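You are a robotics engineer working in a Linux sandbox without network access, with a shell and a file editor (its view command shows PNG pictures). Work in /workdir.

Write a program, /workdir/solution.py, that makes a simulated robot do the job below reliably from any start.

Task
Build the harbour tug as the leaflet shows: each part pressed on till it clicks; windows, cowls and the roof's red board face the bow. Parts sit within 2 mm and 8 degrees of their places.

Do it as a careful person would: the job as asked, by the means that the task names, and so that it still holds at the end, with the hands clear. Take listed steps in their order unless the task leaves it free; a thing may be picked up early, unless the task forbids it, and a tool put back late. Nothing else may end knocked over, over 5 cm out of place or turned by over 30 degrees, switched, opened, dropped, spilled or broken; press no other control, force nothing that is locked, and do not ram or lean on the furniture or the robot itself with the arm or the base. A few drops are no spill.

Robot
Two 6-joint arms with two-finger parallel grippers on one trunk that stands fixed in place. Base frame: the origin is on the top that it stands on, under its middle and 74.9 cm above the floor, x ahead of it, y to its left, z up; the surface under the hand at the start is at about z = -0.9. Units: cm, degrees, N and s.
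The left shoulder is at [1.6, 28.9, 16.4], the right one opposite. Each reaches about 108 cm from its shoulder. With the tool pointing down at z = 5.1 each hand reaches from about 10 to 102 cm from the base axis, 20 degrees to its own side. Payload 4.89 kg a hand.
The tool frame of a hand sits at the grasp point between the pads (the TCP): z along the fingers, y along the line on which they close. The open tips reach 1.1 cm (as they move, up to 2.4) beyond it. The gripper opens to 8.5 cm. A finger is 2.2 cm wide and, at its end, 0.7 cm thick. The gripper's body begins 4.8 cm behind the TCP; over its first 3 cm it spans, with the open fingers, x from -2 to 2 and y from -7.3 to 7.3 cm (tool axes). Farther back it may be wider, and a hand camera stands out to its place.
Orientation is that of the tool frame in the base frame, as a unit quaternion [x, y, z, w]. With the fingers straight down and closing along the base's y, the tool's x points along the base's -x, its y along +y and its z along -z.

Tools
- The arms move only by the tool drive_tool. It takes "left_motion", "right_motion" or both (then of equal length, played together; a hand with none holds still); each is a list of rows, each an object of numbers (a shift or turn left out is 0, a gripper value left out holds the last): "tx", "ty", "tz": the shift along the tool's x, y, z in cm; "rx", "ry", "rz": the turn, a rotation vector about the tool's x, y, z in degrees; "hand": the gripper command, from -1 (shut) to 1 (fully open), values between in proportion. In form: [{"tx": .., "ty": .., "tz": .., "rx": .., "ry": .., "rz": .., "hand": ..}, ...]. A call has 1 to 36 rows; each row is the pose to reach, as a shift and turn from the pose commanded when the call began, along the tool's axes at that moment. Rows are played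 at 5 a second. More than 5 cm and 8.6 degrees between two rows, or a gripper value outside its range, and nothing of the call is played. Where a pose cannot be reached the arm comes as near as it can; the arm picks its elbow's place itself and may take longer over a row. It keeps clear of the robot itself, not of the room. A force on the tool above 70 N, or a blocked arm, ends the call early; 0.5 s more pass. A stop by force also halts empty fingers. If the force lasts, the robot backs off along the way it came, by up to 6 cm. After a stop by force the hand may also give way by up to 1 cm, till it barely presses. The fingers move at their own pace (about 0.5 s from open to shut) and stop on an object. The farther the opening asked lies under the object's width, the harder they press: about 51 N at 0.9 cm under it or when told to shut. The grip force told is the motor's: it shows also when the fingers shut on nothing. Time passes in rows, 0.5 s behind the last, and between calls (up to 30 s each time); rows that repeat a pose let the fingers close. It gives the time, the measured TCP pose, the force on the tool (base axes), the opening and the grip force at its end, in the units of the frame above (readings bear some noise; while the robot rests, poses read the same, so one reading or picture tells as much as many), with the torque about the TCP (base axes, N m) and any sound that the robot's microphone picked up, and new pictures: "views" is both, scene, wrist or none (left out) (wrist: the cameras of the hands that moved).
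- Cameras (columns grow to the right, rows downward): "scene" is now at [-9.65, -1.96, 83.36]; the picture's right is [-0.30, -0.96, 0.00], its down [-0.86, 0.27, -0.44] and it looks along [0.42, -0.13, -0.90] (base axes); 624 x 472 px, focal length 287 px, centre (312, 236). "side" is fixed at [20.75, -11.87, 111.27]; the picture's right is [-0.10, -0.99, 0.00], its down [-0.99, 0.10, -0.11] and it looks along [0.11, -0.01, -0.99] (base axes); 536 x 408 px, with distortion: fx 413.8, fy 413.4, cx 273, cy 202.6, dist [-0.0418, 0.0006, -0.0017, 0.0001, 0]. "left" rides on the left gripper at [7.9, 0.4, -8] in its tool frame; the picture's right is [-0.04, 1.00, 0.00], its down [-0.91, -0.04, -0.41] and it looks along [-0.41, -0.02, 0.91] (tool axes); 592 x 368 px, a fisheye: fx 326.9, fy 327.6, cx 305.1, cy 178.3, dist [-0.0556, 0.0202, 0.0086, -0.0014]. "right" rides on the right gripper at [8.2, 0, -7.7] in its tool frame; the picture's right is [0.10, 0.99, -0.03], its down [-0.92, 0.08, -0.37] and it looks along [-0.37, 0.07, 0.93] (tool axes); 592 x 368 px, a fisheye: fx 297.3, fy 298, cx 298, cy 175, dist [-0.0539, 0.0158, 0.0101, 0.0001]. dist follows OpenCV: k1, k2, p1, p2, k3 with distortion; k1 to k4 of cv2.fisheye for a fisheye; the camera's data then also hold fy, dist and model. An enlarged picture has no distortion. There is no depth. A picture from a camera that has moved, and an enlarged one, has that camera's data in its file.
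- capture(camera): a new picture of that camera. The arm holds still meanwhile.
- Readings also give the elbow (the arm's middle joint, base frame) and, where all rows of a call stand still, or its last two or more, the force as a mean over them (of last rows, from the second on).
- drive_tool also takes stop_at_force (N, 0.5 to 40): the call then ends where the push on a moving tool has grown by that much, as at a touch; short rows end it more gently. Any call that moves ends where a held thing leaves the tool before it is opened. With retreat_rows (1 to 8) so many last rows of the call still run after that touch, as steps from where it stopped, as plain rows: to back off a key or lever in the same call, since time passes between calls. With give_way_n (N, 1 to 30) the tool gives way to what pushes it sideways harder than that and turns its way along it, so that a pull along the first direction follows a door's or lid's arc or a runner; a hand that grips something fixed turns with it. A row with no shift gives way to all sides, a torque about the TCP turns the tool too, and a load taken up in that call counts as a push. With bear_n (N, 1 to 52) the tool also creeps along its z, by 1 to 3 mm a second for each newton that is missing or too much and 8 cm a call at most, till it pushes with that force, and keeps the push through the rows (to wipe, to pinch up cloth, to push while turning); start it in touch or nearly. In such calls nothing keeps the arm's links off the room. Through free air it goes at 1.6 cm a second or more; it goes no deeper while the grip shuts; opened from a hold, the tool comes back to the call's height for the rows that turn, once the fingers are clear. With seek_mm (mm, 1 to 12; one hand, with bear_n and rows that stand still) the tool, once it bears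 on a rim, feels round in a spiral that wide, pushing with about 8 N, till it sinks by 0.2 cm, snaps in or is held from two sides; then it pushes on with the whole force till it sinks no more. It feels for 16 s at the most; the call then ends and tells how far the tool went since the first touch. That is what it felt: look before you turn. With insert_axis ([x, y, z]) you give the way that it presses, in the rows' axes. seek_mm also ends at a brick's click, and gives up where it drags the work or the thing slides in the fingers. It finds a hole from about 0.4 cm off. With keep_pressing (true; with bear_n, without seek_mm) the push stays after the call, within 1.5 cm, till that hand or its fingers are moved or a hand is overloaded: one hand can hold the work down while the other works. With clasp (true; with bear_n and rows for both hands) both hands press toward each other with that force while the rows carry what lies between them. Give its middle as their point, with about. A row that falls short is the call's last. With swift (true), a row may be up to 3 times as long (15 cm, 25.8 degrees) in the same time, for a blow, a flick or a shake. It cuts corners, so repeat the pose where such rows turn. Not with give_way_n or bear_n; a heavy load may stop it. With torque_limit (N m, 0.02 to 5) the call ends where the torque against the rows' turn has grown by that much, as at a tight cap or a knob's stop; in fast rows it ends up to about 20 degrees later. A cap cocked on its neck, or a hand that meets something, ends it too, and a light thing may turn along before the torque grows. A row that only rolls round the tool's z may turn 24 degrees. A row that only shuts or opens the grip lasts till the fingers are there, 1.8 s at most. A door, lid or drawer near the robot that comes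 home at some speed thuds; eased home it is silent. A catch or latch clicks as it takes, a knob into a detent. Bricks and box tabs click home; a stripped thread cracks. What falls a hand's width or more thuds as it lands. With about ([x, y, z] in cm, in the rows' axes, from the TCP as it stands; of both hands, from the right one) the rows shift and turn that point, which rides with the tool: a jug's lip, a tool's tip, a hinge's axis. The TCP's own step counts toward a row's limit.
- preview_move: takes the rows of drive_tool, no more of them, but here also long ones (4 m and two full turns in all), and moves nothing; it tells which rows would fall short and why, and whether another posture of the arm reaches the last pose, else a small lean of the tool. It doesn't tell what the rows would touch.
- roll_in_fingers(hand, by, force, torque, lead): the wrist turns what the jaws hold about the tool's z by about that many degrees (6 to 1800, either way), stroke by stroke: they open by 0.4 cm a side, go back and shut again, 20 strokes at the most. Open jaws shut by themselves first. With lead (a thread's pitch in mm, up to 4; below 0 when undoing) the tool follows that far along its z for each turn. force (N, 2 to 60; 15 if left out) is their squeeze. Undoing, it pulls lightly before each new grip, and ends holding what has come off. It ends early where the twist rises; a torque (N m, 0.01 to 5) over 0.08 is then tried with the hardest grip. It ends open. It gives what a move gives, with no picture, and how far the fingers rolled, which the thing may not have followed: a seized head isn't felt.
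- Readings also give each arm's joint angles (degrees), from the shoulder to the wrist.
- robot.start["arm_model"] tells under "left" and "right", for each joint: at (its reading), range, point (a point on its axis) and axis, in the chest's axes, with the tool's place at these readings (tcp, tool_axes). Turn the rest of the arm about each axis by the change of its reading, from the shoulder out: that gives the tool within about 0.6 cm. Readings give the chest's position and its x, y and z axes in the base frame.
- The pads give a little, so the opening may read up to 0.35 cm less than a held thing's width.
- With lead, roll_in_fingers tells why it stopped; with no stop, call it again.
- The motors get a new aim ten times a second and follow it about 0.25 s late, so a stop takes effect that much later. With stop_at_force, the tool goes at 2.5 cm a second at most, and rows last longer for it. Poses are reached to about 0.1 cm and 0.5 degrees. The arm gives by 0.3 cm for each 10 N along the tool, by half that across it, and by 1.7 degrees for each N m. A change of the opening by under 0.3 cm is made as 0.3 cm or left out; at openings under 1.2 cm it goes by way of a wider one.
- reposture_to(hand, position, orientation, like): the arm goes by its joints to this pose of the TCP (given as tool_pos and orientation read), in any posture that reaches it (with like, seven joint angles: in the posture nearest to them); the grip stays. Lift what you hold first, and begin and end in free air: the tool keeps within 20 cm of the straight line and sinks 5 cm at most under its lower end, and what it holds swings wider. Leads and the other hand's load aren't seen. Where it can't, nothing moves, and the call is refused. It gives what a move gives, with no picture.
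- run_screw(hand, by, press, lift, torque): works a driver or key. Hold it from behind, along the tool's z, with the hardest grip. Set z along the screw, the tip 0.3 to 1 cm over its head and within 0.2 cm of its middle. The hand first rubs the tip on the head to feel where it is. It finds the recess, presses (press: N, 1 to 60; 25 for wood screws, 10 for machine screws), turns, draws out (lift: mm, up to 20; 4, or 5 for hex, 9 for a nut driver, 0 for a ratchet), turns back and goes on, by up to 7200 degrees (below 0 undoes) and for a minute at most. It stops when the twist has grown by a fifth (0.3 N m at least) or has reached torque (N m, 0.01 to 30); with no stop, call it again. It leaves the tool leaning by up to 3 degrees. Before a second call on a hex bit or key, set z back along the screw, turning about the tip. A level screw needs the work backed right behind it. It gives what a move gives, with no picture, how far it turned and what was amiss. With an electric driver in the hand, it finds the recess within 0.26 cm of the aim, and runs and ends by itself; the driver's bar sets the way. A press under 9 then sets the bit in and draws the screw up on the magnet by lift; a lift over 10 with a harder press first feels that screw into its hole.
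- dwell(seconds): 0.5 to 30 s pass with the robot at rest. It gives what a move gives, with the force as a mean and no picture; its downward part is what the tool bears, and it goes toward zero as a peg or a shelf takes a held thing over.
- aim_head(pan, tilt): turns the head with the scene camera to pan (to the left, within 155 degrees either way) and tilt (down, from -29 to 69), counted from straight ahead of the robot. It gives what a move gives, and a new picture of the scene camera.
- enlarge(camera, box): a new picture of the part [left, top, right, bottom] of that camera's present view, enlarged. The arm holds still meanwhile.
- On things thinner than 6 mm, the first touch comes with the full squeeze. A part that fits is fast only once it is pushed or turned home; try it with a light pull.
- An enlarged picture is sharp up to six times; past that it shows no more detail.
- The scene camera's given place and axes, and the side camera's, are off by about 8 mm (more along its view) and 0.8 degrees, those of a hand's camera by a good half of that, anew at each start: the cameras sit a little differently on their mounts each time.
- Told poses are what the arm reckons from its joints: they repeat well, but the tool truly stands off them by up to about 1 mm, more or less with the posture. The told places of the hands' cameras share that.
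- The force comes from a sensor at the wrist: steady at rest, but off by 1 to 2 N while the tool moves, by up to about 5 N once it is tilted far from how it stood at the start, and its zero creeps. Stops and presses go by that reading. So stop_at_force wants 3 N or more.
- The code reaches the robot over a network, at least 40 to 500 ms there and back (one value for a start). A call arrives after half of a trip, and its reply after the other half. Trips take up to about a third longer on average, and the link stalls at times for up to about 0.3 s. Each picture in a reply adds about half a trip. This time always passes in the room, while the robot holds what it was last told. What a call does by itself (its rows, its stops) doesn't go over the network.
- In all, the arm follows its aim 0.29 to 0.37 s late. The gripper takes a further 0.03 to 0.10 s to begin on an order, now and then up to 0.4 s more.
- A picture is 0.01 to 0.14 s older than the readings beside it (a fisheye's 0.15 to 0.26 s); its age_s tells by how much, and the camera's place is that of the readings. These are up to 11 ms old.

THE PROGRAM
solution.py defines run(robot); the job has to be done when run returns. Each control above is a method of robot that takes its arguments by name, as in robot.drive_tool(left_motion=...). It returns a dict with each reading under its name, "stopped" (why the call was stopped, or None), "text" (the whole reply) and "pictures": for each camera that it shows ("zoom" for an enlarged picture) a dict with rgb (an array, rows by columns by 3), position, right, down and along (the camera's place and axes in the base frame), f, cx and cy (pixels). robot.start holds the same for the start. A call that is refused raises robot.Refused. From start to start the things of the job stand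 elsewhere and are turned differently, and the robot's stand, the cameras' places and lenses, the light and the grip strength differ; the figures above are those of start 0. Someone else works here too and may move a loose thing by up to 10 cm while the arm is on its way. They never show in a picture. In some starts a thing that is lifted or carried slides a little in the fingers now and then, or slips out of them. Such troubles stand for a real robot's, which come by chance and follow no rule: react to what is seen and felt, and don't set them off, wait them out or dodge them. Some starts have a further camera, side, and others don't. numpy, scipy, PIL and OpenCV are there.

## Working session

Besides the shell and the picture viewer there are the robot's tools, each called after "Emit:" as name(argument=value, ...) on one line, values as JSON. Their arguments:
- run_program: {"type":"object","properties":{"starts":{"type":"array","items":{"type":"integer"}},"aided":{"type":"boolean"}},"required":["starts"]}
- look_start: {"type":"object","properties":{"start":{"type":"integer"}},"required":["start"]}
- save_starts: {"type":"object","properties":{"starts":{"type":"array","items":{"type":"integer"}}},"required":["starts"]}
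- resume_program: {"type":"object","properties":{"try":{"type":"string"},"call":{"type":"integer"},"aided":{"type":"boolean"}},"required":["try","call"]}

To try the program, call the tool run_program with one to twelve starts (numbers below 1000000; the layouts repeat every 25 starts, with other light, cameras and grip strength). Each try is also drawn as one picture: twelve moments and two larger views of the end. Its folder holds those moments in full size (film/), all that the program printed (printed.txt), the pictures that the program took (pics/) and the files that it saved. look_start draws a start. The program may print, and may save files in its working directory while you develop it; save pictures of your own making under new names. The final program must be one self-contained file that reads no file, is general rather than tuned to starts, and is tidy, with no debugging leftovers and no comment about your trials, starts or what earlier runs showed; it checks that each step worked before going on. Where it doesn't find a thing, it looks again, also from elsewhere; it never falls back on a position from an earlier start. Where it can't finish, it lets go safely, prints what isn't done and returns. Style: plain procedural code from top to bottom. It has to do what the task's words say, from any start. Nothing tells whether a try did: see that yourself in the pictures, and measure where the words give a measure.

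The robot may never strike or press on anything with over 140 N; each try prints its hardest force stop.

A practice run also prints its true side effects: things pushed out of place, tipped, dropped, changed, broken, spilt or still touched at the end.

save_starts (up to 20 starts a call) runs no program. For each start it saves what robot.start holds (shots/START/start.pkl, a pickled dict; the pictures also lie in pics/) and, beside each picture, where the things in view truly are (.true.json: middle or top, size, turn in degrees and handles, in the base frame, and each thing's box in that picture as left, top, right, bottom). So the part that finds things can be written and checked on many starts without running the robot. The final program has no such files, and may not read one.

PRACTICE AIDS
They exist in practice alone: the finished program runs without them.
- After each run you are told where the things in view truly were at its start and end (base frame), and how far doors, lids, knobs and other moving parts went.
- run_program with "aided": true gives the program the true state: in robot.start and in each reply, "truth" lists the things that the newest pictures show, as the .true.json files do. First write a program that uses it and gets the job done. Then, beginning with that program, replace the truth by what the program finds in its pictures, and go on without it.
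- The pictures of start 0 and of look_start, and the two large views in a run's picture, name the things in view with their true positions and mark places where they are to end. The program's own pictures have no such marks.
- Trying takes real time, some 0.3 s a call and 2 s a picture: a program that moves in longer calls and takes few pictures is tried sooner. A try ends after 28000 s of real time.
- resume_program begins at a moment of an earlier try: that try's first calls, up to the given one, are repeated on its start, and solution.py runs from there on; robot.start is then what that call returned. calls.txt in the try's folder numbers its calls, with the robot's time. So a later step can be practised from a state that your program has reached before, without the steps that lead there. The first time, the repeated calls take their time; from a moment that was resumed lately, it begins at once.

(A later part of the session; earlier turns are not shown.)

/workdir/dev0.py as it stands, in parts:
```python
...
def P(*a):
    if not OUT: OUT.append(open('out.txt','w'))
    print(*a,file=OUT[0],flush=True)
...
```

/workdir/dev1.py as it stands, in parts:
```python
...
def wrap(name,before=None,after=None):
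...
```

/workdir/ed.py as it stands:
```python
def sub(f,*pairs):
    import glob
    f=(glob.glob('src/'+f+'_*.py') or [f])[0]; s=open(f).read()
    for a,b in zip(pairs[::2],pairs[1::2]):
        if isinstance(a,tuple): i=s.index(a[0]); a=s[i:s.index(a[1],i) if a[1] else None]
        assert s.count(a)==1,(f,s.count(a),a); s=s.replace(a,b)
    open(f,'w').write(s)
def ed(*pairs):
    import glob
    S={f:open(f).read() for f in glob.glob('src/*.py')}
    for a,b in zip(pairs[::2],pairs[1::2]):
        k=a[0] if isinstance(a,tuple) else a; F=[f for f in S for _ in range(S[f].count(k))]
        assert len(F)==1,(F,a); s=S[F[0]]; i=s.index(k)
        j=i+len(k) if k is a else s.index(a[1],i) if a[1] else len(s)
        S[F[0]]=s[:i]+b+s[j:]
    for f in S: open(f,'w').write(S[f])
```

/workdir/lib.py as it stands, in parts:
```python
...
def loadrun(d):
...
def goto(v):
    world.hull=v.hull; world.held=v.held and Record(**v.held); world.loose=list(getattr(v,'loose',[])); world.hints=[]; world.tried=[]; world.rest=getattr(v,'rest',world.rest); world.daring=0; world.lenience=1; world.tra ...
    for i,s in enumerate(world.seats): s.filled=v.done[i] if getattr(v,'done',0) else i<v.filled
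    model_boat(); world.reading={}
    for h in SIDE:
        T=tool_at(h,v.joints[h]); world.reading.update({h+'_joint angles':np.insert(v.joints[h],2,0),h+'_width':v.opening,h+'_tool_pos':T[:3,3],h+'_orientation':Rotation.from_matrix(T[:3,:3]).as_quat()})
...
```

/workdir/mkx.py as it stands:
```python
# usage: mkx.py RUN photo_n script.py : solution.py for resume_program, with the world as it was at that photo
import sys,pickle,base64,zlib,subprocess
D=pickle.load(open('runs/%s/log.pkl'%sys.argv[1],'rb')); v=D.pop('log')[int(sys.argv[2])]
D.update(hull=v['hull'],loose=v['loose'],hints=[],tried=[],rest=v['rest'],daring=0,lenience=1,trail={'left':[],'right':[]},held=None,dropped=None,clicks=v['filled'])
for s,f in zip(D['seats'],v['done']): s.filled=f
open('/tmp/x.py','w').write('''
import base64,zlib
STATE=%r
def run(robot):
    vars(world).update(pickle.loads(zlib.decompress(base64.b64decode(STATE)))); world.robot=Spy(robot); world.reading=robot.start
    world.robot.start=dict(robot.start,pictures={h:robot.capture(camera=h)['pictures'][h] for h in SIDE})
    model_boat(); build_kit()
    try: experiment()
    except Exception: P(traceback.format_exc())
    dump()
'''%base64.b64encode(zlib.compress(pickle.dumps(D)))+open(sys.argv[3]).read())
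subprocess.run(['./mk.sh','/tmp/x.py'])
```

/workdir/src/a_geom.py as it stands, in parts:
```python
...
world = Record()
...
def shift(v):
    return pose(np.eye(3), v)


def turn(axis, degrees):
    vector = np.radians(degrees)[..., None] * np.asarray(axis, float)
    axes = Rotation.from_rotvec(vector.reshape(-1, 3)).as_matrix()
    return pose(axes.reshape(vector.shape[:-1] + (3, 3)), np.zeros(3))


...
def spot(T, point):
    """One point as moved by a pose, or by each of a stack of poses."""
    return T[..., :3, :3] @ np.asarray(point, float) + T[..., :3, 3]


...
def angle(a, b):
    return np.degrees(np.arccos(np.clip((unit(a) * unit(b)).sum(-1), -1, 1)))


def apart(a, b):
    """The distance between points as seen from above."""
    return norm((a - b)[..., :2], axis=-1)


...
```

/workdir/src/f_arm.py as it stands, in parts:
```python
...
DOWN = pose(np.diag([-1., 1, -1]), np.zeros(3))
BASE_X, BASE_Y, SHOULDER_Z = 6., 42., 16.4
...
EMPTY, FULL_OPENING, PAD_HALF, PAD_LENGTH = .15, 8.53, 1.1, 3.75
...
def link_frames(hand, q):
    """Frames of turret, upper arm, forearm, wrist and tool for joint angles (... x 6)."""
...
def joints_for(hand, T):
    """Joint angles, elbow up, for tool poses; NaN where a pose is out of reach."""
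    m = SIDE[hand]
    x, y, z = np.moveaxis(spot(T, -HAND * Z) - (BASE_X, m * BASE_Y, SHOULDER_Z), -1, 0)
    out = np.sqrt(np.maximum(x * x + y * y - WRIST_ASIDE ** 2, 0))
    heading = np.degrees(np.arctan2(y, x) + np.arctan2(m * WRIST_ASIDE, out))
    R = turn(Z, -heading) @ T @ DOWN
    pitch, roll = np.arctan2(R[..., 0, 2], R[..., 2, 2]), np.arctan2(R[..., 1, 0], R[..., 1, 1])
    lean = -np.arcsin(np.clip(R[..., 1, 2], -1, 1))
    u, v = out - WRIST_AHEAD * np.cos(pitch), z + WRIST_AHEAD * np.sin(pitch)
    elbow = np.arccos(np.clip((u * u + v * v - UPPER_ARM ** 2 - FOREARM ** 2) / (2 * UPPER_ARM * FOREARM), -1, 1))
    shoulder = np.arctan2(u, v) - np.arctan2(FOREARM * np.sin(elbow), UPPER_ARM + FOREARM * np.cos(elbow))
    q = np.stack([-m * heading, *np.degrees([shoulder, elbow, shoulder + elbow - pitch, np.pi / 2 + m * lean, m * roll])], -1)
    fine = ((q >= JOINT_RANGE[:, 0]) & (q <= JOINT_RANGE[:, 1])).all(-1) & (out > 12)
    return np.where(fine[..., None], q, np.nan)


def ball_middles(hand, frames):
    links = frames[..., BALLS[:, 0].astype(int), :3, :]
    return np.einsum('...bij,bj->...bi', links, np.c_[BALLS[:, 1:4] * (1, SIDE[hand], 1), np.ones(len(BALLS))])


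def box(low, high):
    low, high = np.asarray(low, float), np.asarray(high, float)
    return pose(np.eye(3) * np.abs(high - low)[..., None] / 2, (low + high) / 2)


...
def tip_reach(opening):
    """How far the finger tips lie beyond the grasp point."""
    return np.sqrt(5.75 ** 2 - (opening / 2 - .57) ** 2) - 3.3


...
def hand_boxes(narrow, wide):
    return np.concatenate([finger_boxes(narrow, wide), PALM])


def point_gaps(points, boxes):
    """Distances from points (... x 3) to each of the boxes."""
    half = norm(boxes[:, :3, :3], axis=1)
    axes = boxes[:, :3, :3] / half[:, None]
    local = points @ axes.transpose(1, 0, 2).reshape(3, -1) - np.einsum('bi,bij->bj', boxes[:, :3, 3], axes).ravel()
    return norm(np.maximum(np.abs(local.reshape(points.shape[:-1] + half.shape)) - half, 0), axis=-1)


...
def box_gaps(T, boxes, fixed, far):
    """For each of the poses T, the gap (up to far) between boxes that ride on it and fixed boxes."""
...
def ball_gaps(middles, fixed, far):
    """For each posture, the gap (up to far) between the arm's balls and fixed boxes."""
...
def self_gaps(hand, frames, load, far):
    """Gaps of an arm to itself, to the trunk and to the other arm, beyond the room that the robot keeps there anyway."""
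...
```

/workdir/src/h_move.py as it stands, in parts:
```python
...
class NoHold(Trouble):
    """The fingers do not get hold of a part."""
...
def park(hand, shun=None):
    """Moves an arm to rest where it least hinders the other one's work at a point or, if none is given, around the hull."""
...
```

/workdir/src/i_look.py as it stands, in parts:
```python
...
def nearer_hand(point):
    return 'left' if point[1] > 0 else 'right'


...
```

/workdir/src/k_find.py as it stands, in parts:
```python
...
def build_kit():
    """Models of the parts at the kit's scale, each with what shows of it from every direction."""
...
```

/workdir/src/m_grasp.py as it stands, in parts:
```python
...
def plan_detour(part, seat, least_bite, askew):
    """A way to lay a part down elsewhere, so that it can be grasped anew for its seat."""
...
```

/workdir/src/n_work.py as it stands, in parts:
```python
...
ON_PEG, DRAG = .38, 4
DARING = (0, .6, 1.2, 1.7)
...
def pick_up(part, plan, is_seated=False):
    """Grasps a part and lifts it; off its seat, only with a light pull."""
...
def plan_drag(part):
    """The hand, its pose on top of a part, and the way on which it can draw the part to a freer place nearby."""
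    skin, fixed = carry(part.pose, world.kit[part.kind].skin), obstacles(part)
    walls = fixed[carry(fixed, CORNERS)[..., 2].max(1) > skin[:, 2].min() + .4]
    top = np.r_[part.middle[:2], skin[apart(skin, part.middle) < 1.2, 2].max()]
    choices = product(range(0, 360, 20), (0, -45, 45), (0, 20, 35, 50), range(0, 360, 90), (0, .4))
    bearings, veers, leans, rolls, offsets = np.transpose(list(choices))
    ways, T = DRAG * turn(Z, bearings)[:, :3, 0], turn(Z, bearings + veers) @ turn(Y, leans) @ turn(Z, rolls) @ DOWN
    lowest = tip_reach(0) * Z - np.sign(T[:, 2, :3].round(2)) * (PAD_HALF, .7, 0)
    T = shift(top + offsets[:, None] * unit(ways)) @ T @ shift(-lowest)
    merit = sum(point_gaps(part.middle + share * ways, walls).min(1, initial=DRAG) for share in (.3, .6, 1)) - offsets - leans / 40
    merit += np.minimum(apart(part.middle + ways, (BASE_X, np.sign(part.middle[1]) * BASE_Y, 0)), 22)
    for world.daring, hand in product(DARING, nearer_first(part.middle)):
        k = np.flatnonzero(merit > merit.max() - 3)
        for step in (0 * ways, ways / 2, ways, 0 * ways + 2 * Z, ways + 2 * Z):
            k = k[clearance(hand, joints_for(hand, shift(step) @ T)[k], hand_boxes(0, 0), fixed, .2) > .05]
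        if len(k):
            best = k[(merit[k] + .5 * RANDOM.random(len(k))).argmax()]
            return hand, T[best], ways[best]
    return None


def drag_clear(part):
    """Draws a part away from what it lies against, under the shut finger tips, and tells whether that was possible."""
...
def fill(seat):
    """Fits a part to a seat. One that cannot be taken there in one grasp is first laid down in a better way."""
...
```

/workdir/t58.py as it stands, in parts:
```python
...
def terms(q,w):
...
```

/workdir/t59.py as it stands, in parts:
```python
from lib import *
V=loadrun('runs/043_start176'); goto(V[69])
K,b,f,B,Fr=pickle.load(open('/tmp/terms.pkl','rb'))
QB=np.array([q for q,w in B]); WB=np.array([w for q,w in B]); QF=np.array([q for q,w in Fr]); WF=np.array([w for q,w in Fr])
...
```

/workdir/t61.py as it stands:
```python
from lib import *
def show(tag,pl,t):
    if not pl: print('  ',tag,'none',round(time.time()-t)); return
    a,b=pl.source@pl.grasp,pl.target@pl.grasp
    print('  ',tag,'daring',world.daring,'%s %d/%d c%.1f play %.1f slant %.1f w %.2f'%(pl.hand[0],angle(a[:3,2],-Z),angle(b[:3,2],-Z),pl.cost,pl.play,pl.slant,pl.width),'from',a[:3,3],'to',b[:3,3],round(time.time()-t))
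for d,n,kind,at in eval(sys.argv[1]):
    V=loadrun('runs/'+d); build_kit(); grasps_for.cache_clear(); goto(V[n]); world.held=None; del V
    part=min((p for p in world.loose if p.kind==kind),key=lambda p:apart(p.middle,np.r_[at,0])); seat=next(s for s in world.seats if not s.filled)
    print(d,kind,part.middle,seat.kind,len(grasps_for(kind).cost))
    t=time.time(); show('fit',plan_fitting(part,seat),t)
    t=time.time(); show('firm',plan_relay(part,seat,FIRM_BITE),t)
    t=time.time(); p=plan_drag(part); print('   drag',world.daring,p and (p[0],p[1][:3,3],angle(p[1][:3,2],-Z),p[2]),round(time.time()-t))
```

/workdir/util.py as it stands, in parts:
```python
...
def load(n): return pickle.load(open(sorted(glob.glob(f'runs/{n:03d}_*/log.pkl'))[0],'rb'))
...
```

```bash
cd /workdir && export OMP_NUM_THREADS=1; cat > /tmp/e.py <<'EOF'
from ed import ed
ed(("    choices = product(range(0, 360, 20)","    merit += np.minimum(apart(part.middle + ways"),
'''    crest = skin[np.abs(skin[:, 2] - top[2]) < .1] - top
    choices = product(range(0, 360, 20), (0, -40, 40), (0, 20, 35, 50, 62), range(0, 360, 90), (0, .8))
    bearings, veers, leans, rolls, offsets = np.transpose(list(choices))
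    ways, T = DRAG * turn(Z, bearings)[:, :3, 0], turn(Z, bearings + veers) @ turn(Y, leans) @ turn(Z, rolls) @ DOWN
    lowest = tip_reach(0) * Z - np.sign(T[:, 2, :3].round(2)) * (PAD_HALF, .7, 0)
    T = shift(top + offsets[:, None] * crest[(ways @ crest.T).argmax(1)]) @ T @ shift(-lowest)
    merit = sum(point_gaps(part.middle + share * ways, walls).min(1, initial=DRAG) for share in (.3, .6, 1)) - offsets - leans / 60
''',
("def plan_relay(part, seat, least_bite):","    if plan:\n        pick_up(part, plan)"),
'''def plan_in_need(part, seat):
    """A way to lay a part down elsewhere, with no weaker a bite and no nearer to the robot's body than it has to be."""
    for least_bite, world.daring, askew in product((FIRM_BITE, WEAK_BITE), DARING, (False, True)):
        plan = plan_detour(part, seat, least_bite, askew)
        if plan:
            return plan
    return None


def relay(part, seat):
    """Lays a part down in a better place and way. One that cannot be grasped well is drawn clear instead.

    Failing that, a poorer grasp has to do, or the arm beside the part makes room for the other one.
    """
    near, plan = nearer_hand(part.middle), plan_detour(part, seat, FIRM_BITE, False)
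    if not plan and drag_clear(part):
        return
    plan = plan or plan_in_need(part, seat)
    is_cramped = not plan
    if is_cramped:
        world.daring = 0
        park(near, part.middle)
        plan = plan_in_need(part, seat)
''',
"        raise NoHold(f'there is no way to grasp the {seat.kind}')","        raise NoHold(f'there is no way to grasp the {seat.kind}')",
)
EOF
PYTHONPATH=. python /tmp/e.py
sed -i "s/show('firm',plan_relay(part,seat,FIRM_BITE),t)/show('firm',plan_detour(part,seat,FIRM_BITE,False),t)/" t61.py; echo "    if not p: t=time.time(); show('need',plan_in_need(part,seat),t)" >> t61.py
(python t61.py "[('043_start176',70,'windlass',(18,-45)),('043_start176',114,'windlass',(12,-48)),('043_start172',103,'cowl',(6,30))]" > /tmp/o1 2>&1 &
python t61.py "[('043_start171',116,'green light',(15,-35)),('043_start171',138,'green light',(14,-39)),('041_start164',140,'cowl',(20,17))]" > /tmp/o2 2>&1; wait); cat /tmp/o1 /tmp/o2
```

```text
043_start176 windlass [ 18.815 -45.653   0.269] windlass 173426
   fit none 0
   firm none 13
   drag 0 ('right', array([ 19.694, -44.915,   3.875]), np.float64(50.000000000096165), array([4., 0., 0.])) 0
043_start176 windlass [ 12.498 -48.032   0.557] windlass 173426
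   fit none 1
   firm none 13
   drag 1.7 None 0
   need none 248
043_start172 cowl [ 6.447 29.899  0.215] cowl 90500
   fit none 0
   firm none 5
   drag 0 ('left', array([ 6.306, 29.096,  3.205]), np.float64(35.00000000016366), array([-0.695, -3.939,  0.   ])) 0
043_start171 green light [ 14.915 -34.855  -0.381] green light 67368
   fit none 0
   firm none 6
   drag 0 ('right', array([ 14.913, -32.87 ,   2.325]), np.float64(50.000000000096165), array([2.   , 3.464, 0.   ])) 0
043_start171 green light [ 14.177 -39.119  -0.381] green light 67368
   fit none 0
   firm none 6
   drag 1.7 ('left', array([ 16.041, -38.593,   2.313]), np.float64(50.000000000096165), array([3.759, 1.368, 0.   ])) 0
041_start164 cowl [20.263 17.052  0.069] cowl 92716
   fit none 0
   firm none 9
   drag 0 ('left', array([20.263, 17.052,  3.239]), np.float64(0.00011459665254114654), array([-4.,  0.,  0.])) 0
```

```bash
cd /workdir && export OMP_NUM_THREADS=1; cat > t62.py <<'EOF'
from lib import *
V=loadrun('runs/043_start176'); goto(V[69])
K,b,f,B,Fr=pickle.load(open('/tmp/terms.pkl','rb'))
QB=np.array([q for q,w in B]); WB=np.array([w for q,w in B]); FB=link_frames('right',QB)
up=b[:,K.index(('upper','w2'))]; tw=b[:,K.index(('turret','w1'))]
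sh=np.min([b[:,i] for i,k in enumerate(K) if k[0] in('shoulder','turret') and k[1] in('outer','palm1','palm2','cam')],0)
k=(tw>2.95)&(up>2.3)&(sh>1.5); print(k.sum(), 'tw blocked',(tw<2.95).sum())
out=[]
for z,dz in product((4,4.9,5.5,6,6.5,7,8),(0,1,2,3,4)):
    L=spot(inv(FB[k,4]),(6,-42,z))+dz*Z
    g=np.where(WB[k]>0,point_gaps(L,hand_boxes(3,3)).min(1),point_gaps(L,hand_boxes(0,0)).min(1))
    R=np.percentile(g,97); out.append((R-np.median(g),z,dz,R,np.percentile(R-g,[0,10,50,90,100])))
for o in sorted(out,key=lambda o:o[0])[:6]+[o for o in out if o[1:3]==(4.9,0)]: print(o)
EOF
python t62.py
```

```text
301 tw blocked 162
(np.float64(0.823182524073248), 6.5, 0, np.float64(10.271791345549182), array([-0.175,  0.235,  0.823,  1.437,  2.162]))
(np.float64(0.8234251774254311), 8, 0, np.float64(10.822436197596186), array([-0.098,  0.205,  0.823,  1.491,  1.884]))
(np.float64(0.8274118412249489), 6, 0, np.float64(10.140305693867223), array([-0.16 ,  0.248,  0.827,  1.522,  2.269]))
(np.float64(0.8322562432036804), 7, 0, np.float64(10.434630166646036), array([-0.171,  0.223,  0.832,  1.41 ,  2.063]))
(np.float64(0.8617059827652671), 5.5, 0, np.float64(10.024086062512323), array([-0.152,  0.235,  0.862,  1.606,  2.367]))
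(np.float64(0.8901814133238268), 4.9, 0, np.float64(9.913769873157726), array([-0.144,  0.238,  0.89 ,  1.735,  2.476]))
(np.float64(0.8901814133238268), 4.9, 0, np.float64(9.913769873157726), array([-0.144,  0.238,  0.89 ,  1.735,  2.476]))
```

```bash
cd /workdir && export OMP_NUM_THREADS=1; cat > t63.py <<'EOF'
from lib import *
V=loadrun('runs/036_start125'); world.rest=V[56].rest; del V
res=pickle.load(open('runs/037_start125/res.pkl','rb')); load=hand_boxes(3,3)
res+=[(np.array(q,float),'run') for q in ([5,43,156,239,135,-139],[48,41,157,231,140,-130],[7,44,157,239,136,-137],[-12,-8,152,107,125,-38],[-15,-10,149,100,123,-47],[42,-6,145,96,121,-26],[34,-21,151,102,117,-41])]
Q=np.array([r[0] for r in res if r[1]]); print(np.sort(self_gaps('right',link_frames('right',Q),load,6)).round(1))
K,b,f,B,Fr=pickle.load(open('/tmp/terms.pkl','rb'))
for W in (0,3):
    g=self_gaps('right',link_frames('right',np.array([q for q,w in B if w==W])),hand_boxes(W,W),6); print(W,np.percentile(g,[0,5,25,50,75,95,99,100]))
EOF
python t63.py; cat > /tmp/e.py <<'EOF'
from ed import ed
ed("np.concatenate([middles[:, :25], np.broadcast_to","np.concatenate([middles[:, 1:25], np.broadcast_to",
"reach = np.r_[radii[:25], radii] + 1.7","reach = np.r_[radii[1:25], radii] + 1.7",
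"point_gaps(spot(inv(frames[:, 4]), foot), load).min(1) - 10.6)","point_gaps(spot(inv(frames[:, 4]), foot + 1.6 * Z), load).min(1) - 10.4)",
"PLATES = np.array(","FLANGES = np.array([shift((BASE_X, m * BASE_Y, 0)) @ turn(Z, bearing) @ box((-7.6, -2.05, -1.5), (7.6, 2.05, 2.5))\n                    for m in (1, -1) for bearing in range(0, 180, 30)])\nPLATES = np.array(",
"np.concatenate([*world.room.values(), world.hull","np.concatenate([FLANGES, *world.room.values(), world.hull",
"        raise NoHold(f'there is no way to grasp the {seat.kind}')","        world.dead_ends += 1\n        raise (Trouble if world.dead_ends < 3 else GiveUp)(f'there is no way to grasp the {seat.kind}')",
"    world.tried, world.drags = [], 0\n","    world.tried, world.drags, world.dead_ends = [], 0, 0\n")
EOF
PYTHONPATH=. python /tmp/e.py; python t63.py; sed -i '$d' t61.py
(python t61.py "[('043_start176',70,'windlass',(18,-45)),('043_start176',114,'windlass',(12,-48)),('043_start172',103,'cowl',(6,30))]" > /tmp/o1 2>&1 &
python t61.py "[('043_start171',116,'green light',(15,-35)),('043_start171',138,'green light',(14,-39))]" > /tmp/o2 2>&1; wait); cat /tmp/o1 /tmp/o2; grep -B1 "photo 114 " runs/043_start176/out.txt | cut -c1-100;  grep -B1 "photo 13[4-7] " runs/043_start171/out.txt | cut -c1-100
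```

```text
[-1.3 -1.  -0.8 -0.8 -0.8 -0.7 -0.6 -0.6 -0.4 -0.1 -0.1 -0.1  0.   0.6  1.8]
0 [-3.423 -2.752 -2.226 -1.72  -1.255 -0.357 -0.172 -0.008]
3 [-3.423 -2.767 -1.975 -1.442 -0.998 -0.421 -0.224  0.077]
[-1.3 -1.  -0.8 -0.7 -0.7 -0.6 -0.5 -0.4 -0.4 -0.2 -0.1  0.   0.1  0.7  1.8]
0 [-3.423 -2.582 -1.911 -1.314 -0.881 -0.353 -0.172 -0.015]
3 [-3.423 -2.524 -1.53  -1.031 -0.615 -0.234 -0.044  0.077]
043_start176 windlass [ 18.815 -45.653   0.269] windlass 173426
   fit none 0
   firm none 13
   drag 0 ('right', array([ 19.694, -44.915,   3.875]), np.float64(50.000000000096165), array([4., 0., 0.])) 0
043_start176 windlass [ 12.498 -48.032   0.557] windlass 173426
   fit none 1
   firm none 13
   drag 1.7 None 0
043_start172 cowl [ 6.447 29.899  0.215] cowl 90500
   fit none 0
   firm none 5
   drag 0 ('left', array([ 6.532, 29.419,  3.434]), np.float64(35.00000000016366), array([ 0.695, -3.939,  0.   ])) 0
043_start171 green light [ 14.915 -34.855  -0.381] green light 67368
   fit daring 0 r 58/29 c2.2 play 0.6 slant 0.8 w 1.25 from [ 15.008 -33.002   1.298] to [25.793  1.365  9.27 ] 0
   firm daring 0 r 58/29 c2.5 play 0.6 slant 0.8 w 1.25 from [ 15.008 -33.002   1.298] to [ 26.902 -32.766   2.979] 2
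   drag 0 ('right', array([ 15.618, -33.638,   2.373]), np.float64(50.000000000096165), array([2.   , 3.464, 0.   ])) 0
043_start171 green light [ 14.177 -39.119  -0.381] green light 67368
   fit none 0
   firm none 6
   drag 1.7 ('left', array([ 16.041, -38.593,   2.313]), np.float64(50.000000000096165), array([3.759, 1.368, 0.   ])) 0
 #406 963.0 travel<look<inspect r 21 [21.07, -43.56, 8.01] F [0.8, 0.8, -0.9] w 8.52
photo 114 look<inspect<locate right [ 12.5  -48.03   0.56] [ 19.97 -43.63  18.53] [-15. -17. 148. 10
 #601 1327.3 travel<look<inspect r 8 [20.55, -33.97, 7.69] F [1.2, 0.8, 0.0] w 8.52
photo 134 look<inspect<locate right [ 14.14 -39.13  -0.4 ] [ 22.2  -38.75  16.  ] [  0. -16. 144.  9
 #604 1330.2 travel<look<inspect r 9 [13.69, -28.61, 4.15] F [3.8, 1.7, -0.8] w 8.52
photo 135 look<inspect<locate right [ 14.14 -39.13  -0.4 ] [ 14.29 -27.77  13.79] [ 53.   2. 144. 10
--
 #607 1333.9 travel<look<inspect r 7 [18.4, -30.76, 6.22] F [2.2, 1.2, -0.7] w 8.52
photo 136 look<inspect<locate right [ 14.18 -39.12  -0.37] [ 18.44 -32.13  15.8 ] [ 26.  -9. 144. 10
 #609 1336.3 travel<look<inspect r 7 [22.14, -34.02, 6.18] F [1.0, 1.0, -0.4] w 8.52
photo 137 look<inspect<locate right [ 14.18 -39.12  -0.37] [ 25.48 -38.79  13.95] [  0.  -1. 139.  9
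```

```bash
cd /workdir && export OMP_NUM_THREADS=1; cat > t64.py <<'EOF'
from lib import *
import lib,inspect as I
for d,n,kind,at in [('043_start176',114,'windlass',(12,-48)),('043_start171',138,'green light',(14,-39))]:
    V=loadrun('runs/'+d); build_kit(); goto(V[n]); world.held=None; del V
    part=min((p for p in world.loose if p.kind==kind),key=lambda p:apart(p.middle,np.r_[at,0]))
    print([(p.kind,p.middle) for p in world.loose if apart(p.middle,part.middle)<14])
    src=open('src/n_work.py').read(); a=src.index('    skin, fixed = carry'); b=src.index('    for world.daring, hand')
    import textwrap; exec(textwrap.dedent(src[a:b]))
    k=np.flatnonzero(merit>merit.max()-3); print(len(k),len(merit))
    for up in (0,2):
        U=shift(up*Z)@T[k]; q=joints_for('right',U); ok=np.isfinite(q[:,0]); F=link_frames('right',q[ok]); load=hand_boxes(0,0)
        g=np.c_[box_gaps(F[:,4],load,FLANGES,1),box_gaps(F[:,4],load,fixed[12:],1),ball_gaps(ball_middles('right',F),fixed,1),self_gaps('right',F,load,1)]
        o=np.argsort(-(np.minimum(g[:,:3].min(1),0)*5+g[:,3]))[:4]; print(up,ok.sum()); print(np.c_[g[o],leans[k][ok][o],rolls[k][ok][o],veers[k][ok][o],q[ok][o].round()])
EOF
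python t64.py
```

```text
[('windlass', array([ 12.498, -48.032,   0.557]))]
528 2160
0 251
[[  -0.146    0.356    1.      -2.889   62.      90.      40.     -11.       2.     157.     109.     133.    -120.   ]
 [  -0.146    0.356    1.      -2.889   62.     270.      40.     -11.       2.     157.     109.     133.      60.   ]
 [   0.227    0.28    -0.399   -2.029   50.      90.      40.     -27.      -8.     156.     108.     124.    -125.   ]
 [   0.227    1.      -0.399   -2.029   50.     270.      40.     -27.      -8.     156.     108.     124.      55.   ]]
2 271
[[   1.       1.       1.      -2.344   50.      90.      40.     -15.     -19.     158.     105.     129.    -133.   ]
 [   0.79     1.       1.      -2.615   62.     270.      40.     -11.      -4.     156.     102.     133.      60.   ]
 [   0.79     1.       1.      -2.615   62.      90.      40.     -11.      -4.     156.     102.     133.    -120.   ]
 [   1.       1.       1.      -2.817   50.     270.      40.     -15.     -19.     158.     105.     129.      47.   ]]
[('green light', array([ 14.177, -39.119,  -0.381]))]
624 2160
0 286
[[   0.402    0.916    1.      -1.008   50.     270.      40.      -8.      -1.     151.     103.     111.      71.   ]
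 [   0.402    0.916    1.      -1.008   50.      90.      40.      -8.      -1.     151.     103.     111.    -109.   ]
 [   0.402    0.916    1.      -1.008   50.      90.     -40.      -8.      -1.     151.     103.     111.    -109.   ]
 [   0.402    0.916    1.      -1.008   50.      90.       0.      -8.      -1.     151.     103.     111.    -109.   ]]
2 314
[[   1.       0.575    1.      -1.394   62.     270.      40.      -5.       8.     144.      92.     112.      78.   ]
 [   1.       0.575    1.      -1.394   62.      90.      40.      -5.       8.     144.      92.     112.    -102.   ]
 [   1.       0.575    1.      -1.394   62.      90.     -40.      -5.       8.     144.      92.     112.    -102.   ]
 [   1.       0.575    1.      -1.394   62.      90.       0.      -5.       8.     144.      92.     112.    -102.   ]]
```

```bash
cd /workdir && export OMP_NUM_THREADS=1; cat > /tmp/e.py <<'EOF'
from ed import ed
ed("product(range(0, 360, 20), (0, -40, 40), (0, 20, 35, 50, 62), range","product(range(0, 360, 15), range(-60, 61, 20), (0, 20, 32, 43, 52, 60), range")
EOF
PYTHONPATH=. python /tmp/e.py; python t61.py "[('043_start171',138,'green light',(14,-39))]"
cat >> dev1.py <<'EOF'
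wrap('plan_drag',None,lambda p,part:P('!! TROUBLE PLAN drag',part.kind,part.middle,world.daring,p and (p[0],p[1][:3,3],round(angle(p[1][:3,2],-Z)),p[2])))
wrap('drag_clear')
EOF
cat > x10.py <<'EOF'
def experiment():
    fill(next(s for s in world.seats if not s.filled))
EOF
python mkx.py 043_start176 70 x10.py; grep -B1 "photo 10[12] " runs/043_start172/out.txt | cut -c1-100
```

```text
043_start171 green light [ 14.177 -39.119  -0.381] green light 67368
   fit none 0
   firm none 6
   drag 1.7 ('left', array([ 16.059, -38.449,   2.262]), np.float64(52.000000000089535), array([2.828, 2.828, 0.   ])) 1
 #485 1107.3 travel<look<inspect l 15 [12.33, 25.89, 9.59] F [-0.3, -2.2, -0.4] w 8.49
photo 101 look<inspect<locate left [ 6.47 29.84  0.29] [ 6.48 21.33 18.96] [ 37. -24. 144.  94. 100.
 #488 1111.0 travel<look<inspect l 10 [16.64, 27.32, 5.29] F [-0.9, -1.0, 1.0] w 8.49
photo 102 look<inspect<locate left [ 6.47 29.84  0.29] [18.83 30.08 16.66] [  8.   0. 141.  91.  91.
```

Emit:
resume_program(try="043_start176", call=298)

```text
start 176: the program ran to its end; ended at 1905 s after 299 calls; force stops 0; side effects: the hand isn't clear of tug windlass; picture: runs/046_start176/film.png
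truly, at the start (base frame, cm): deckhouse middle [43.4, 3.4, 1.9], turned 93.0 degrees; towing winch middle [44.9, 33.6, 1.8], turned 170.0 degrees; engine hatch middle [40.1, -8.0, 1.2], turned 19.0 degrees; lifeboat middle [55.7, 34.8, 0.5], turned 158.0 degrees; anchor windlass middle [22.1, -39.7, 0.3], turned 80.0 degrees; wheelhouse middle [25.3, -20.9, 1.9], turned -117.0 degrees; wheelhouse roof middle [32.0, -47.2, 0.3], turned -52.0 degrees; signal mast middle [39.6, 37.5, 0.8], turned 32.0 degrees; roof beacon middle [23.7, -32.1, 1.0], turned -57.0 degrees; smokestack middle [22.1, 34.0, 1.8], turned -85.0 degrees; smokestack crown middle [50.4, 51.2, 0.1], turned 98.0 degrees; bollard middle [17.1, 46.2, 0.1], turned 51.0 degrees; bollard middle [47.7, 29.4, 1.0], turned 26.0 degrees; bollard middle [42.2, -28.7, 1.0], turned -126.0 degrees; life raft middle [40.8, 21.7, 1.0], turned -62.0 degrees; life raft middle [29.7, -38.6, 0.1], turned -58.0 degrees
truly, at the end (base frame, cm): deckhouse middle [43.4, 3.4, 1.9], turned 93.0 degrees; towing winch middle [44.9, 33.6, 1.8], turned 170.0 degrees; engine hatch middle [40.1, -8.0, 1.2], turned 19.0 degrees; lifeboat middle [55.7, 34.8, 0.5], turned 158.0 degrees; anchor windlass middle [19.5, -46.4, 0.3], turned 82.0 degrees; wheelhouse middle [25.3, -20.8, 1.9], turned -117.0 degrees; wheelhouse roof middle [32.0, -47.2, 0.3], turned -52.0 degrees; signal mast middle [39.6, 37.6, 0.8], turned 32.0 degrees; roof beacon middle [23.9, -32.0, 1.0], turned 17.0 degrees; smokestack middle [22.3, 34.0, 1.8], turned 0.0 degrees; smokestack crown middle [50.4, 51.2, 0.1], turned 98.0 degrees; bollard middle [27.2, 21.4, 5.5], turned 156.0 degrees; bollard middle [30.8, 21.3, 5.5], turned 168.0 degrees;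 bollard middle [27.3, -10.1, 5.5], turned -14.0 degrees; life raft middle [32.6, 7.4, 5.5], turned 87.0 degrees; life raft middle [23.9, 7.8, 5.5], turned -93.0 degrees
Trying again: something is in the way of grasping the windlass.
Trying again: something is in the way of grasping the windlass.
Trying again: something is in the way of grasping the windlass.
Trying again: something is in the way of grasping the windlass.
Trying again: something is in the way of grasping the windlass.
Trying again: something is in the way of grasping the windlass.
Trying again: something is in the way of grasping the windlass.
Trying again: something is in the way of grasping the windlass.
Trying again: something is in the way of grasping the windlass.
Trying again: something is in the way of grasping the windlass.
Trying again: something is in the way of grasping the windlass.
Trying again: something is in the way of grasping the windlass.
Trying again: something is in the way of grasping the windlass.
Trying again: something is in the way of grasping the windlass.
Trying again: something is in the way of grasping the windlass.
Trying again: something is in the way of grasping the windlass.
Trying again: something is in the way of grasping the windlass.
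Trying again: something is in the way of grasping the windlass.
Trying again: something is in the way of grasping the windlass.
Trying again: something is in the way of grasping the windlass.
```

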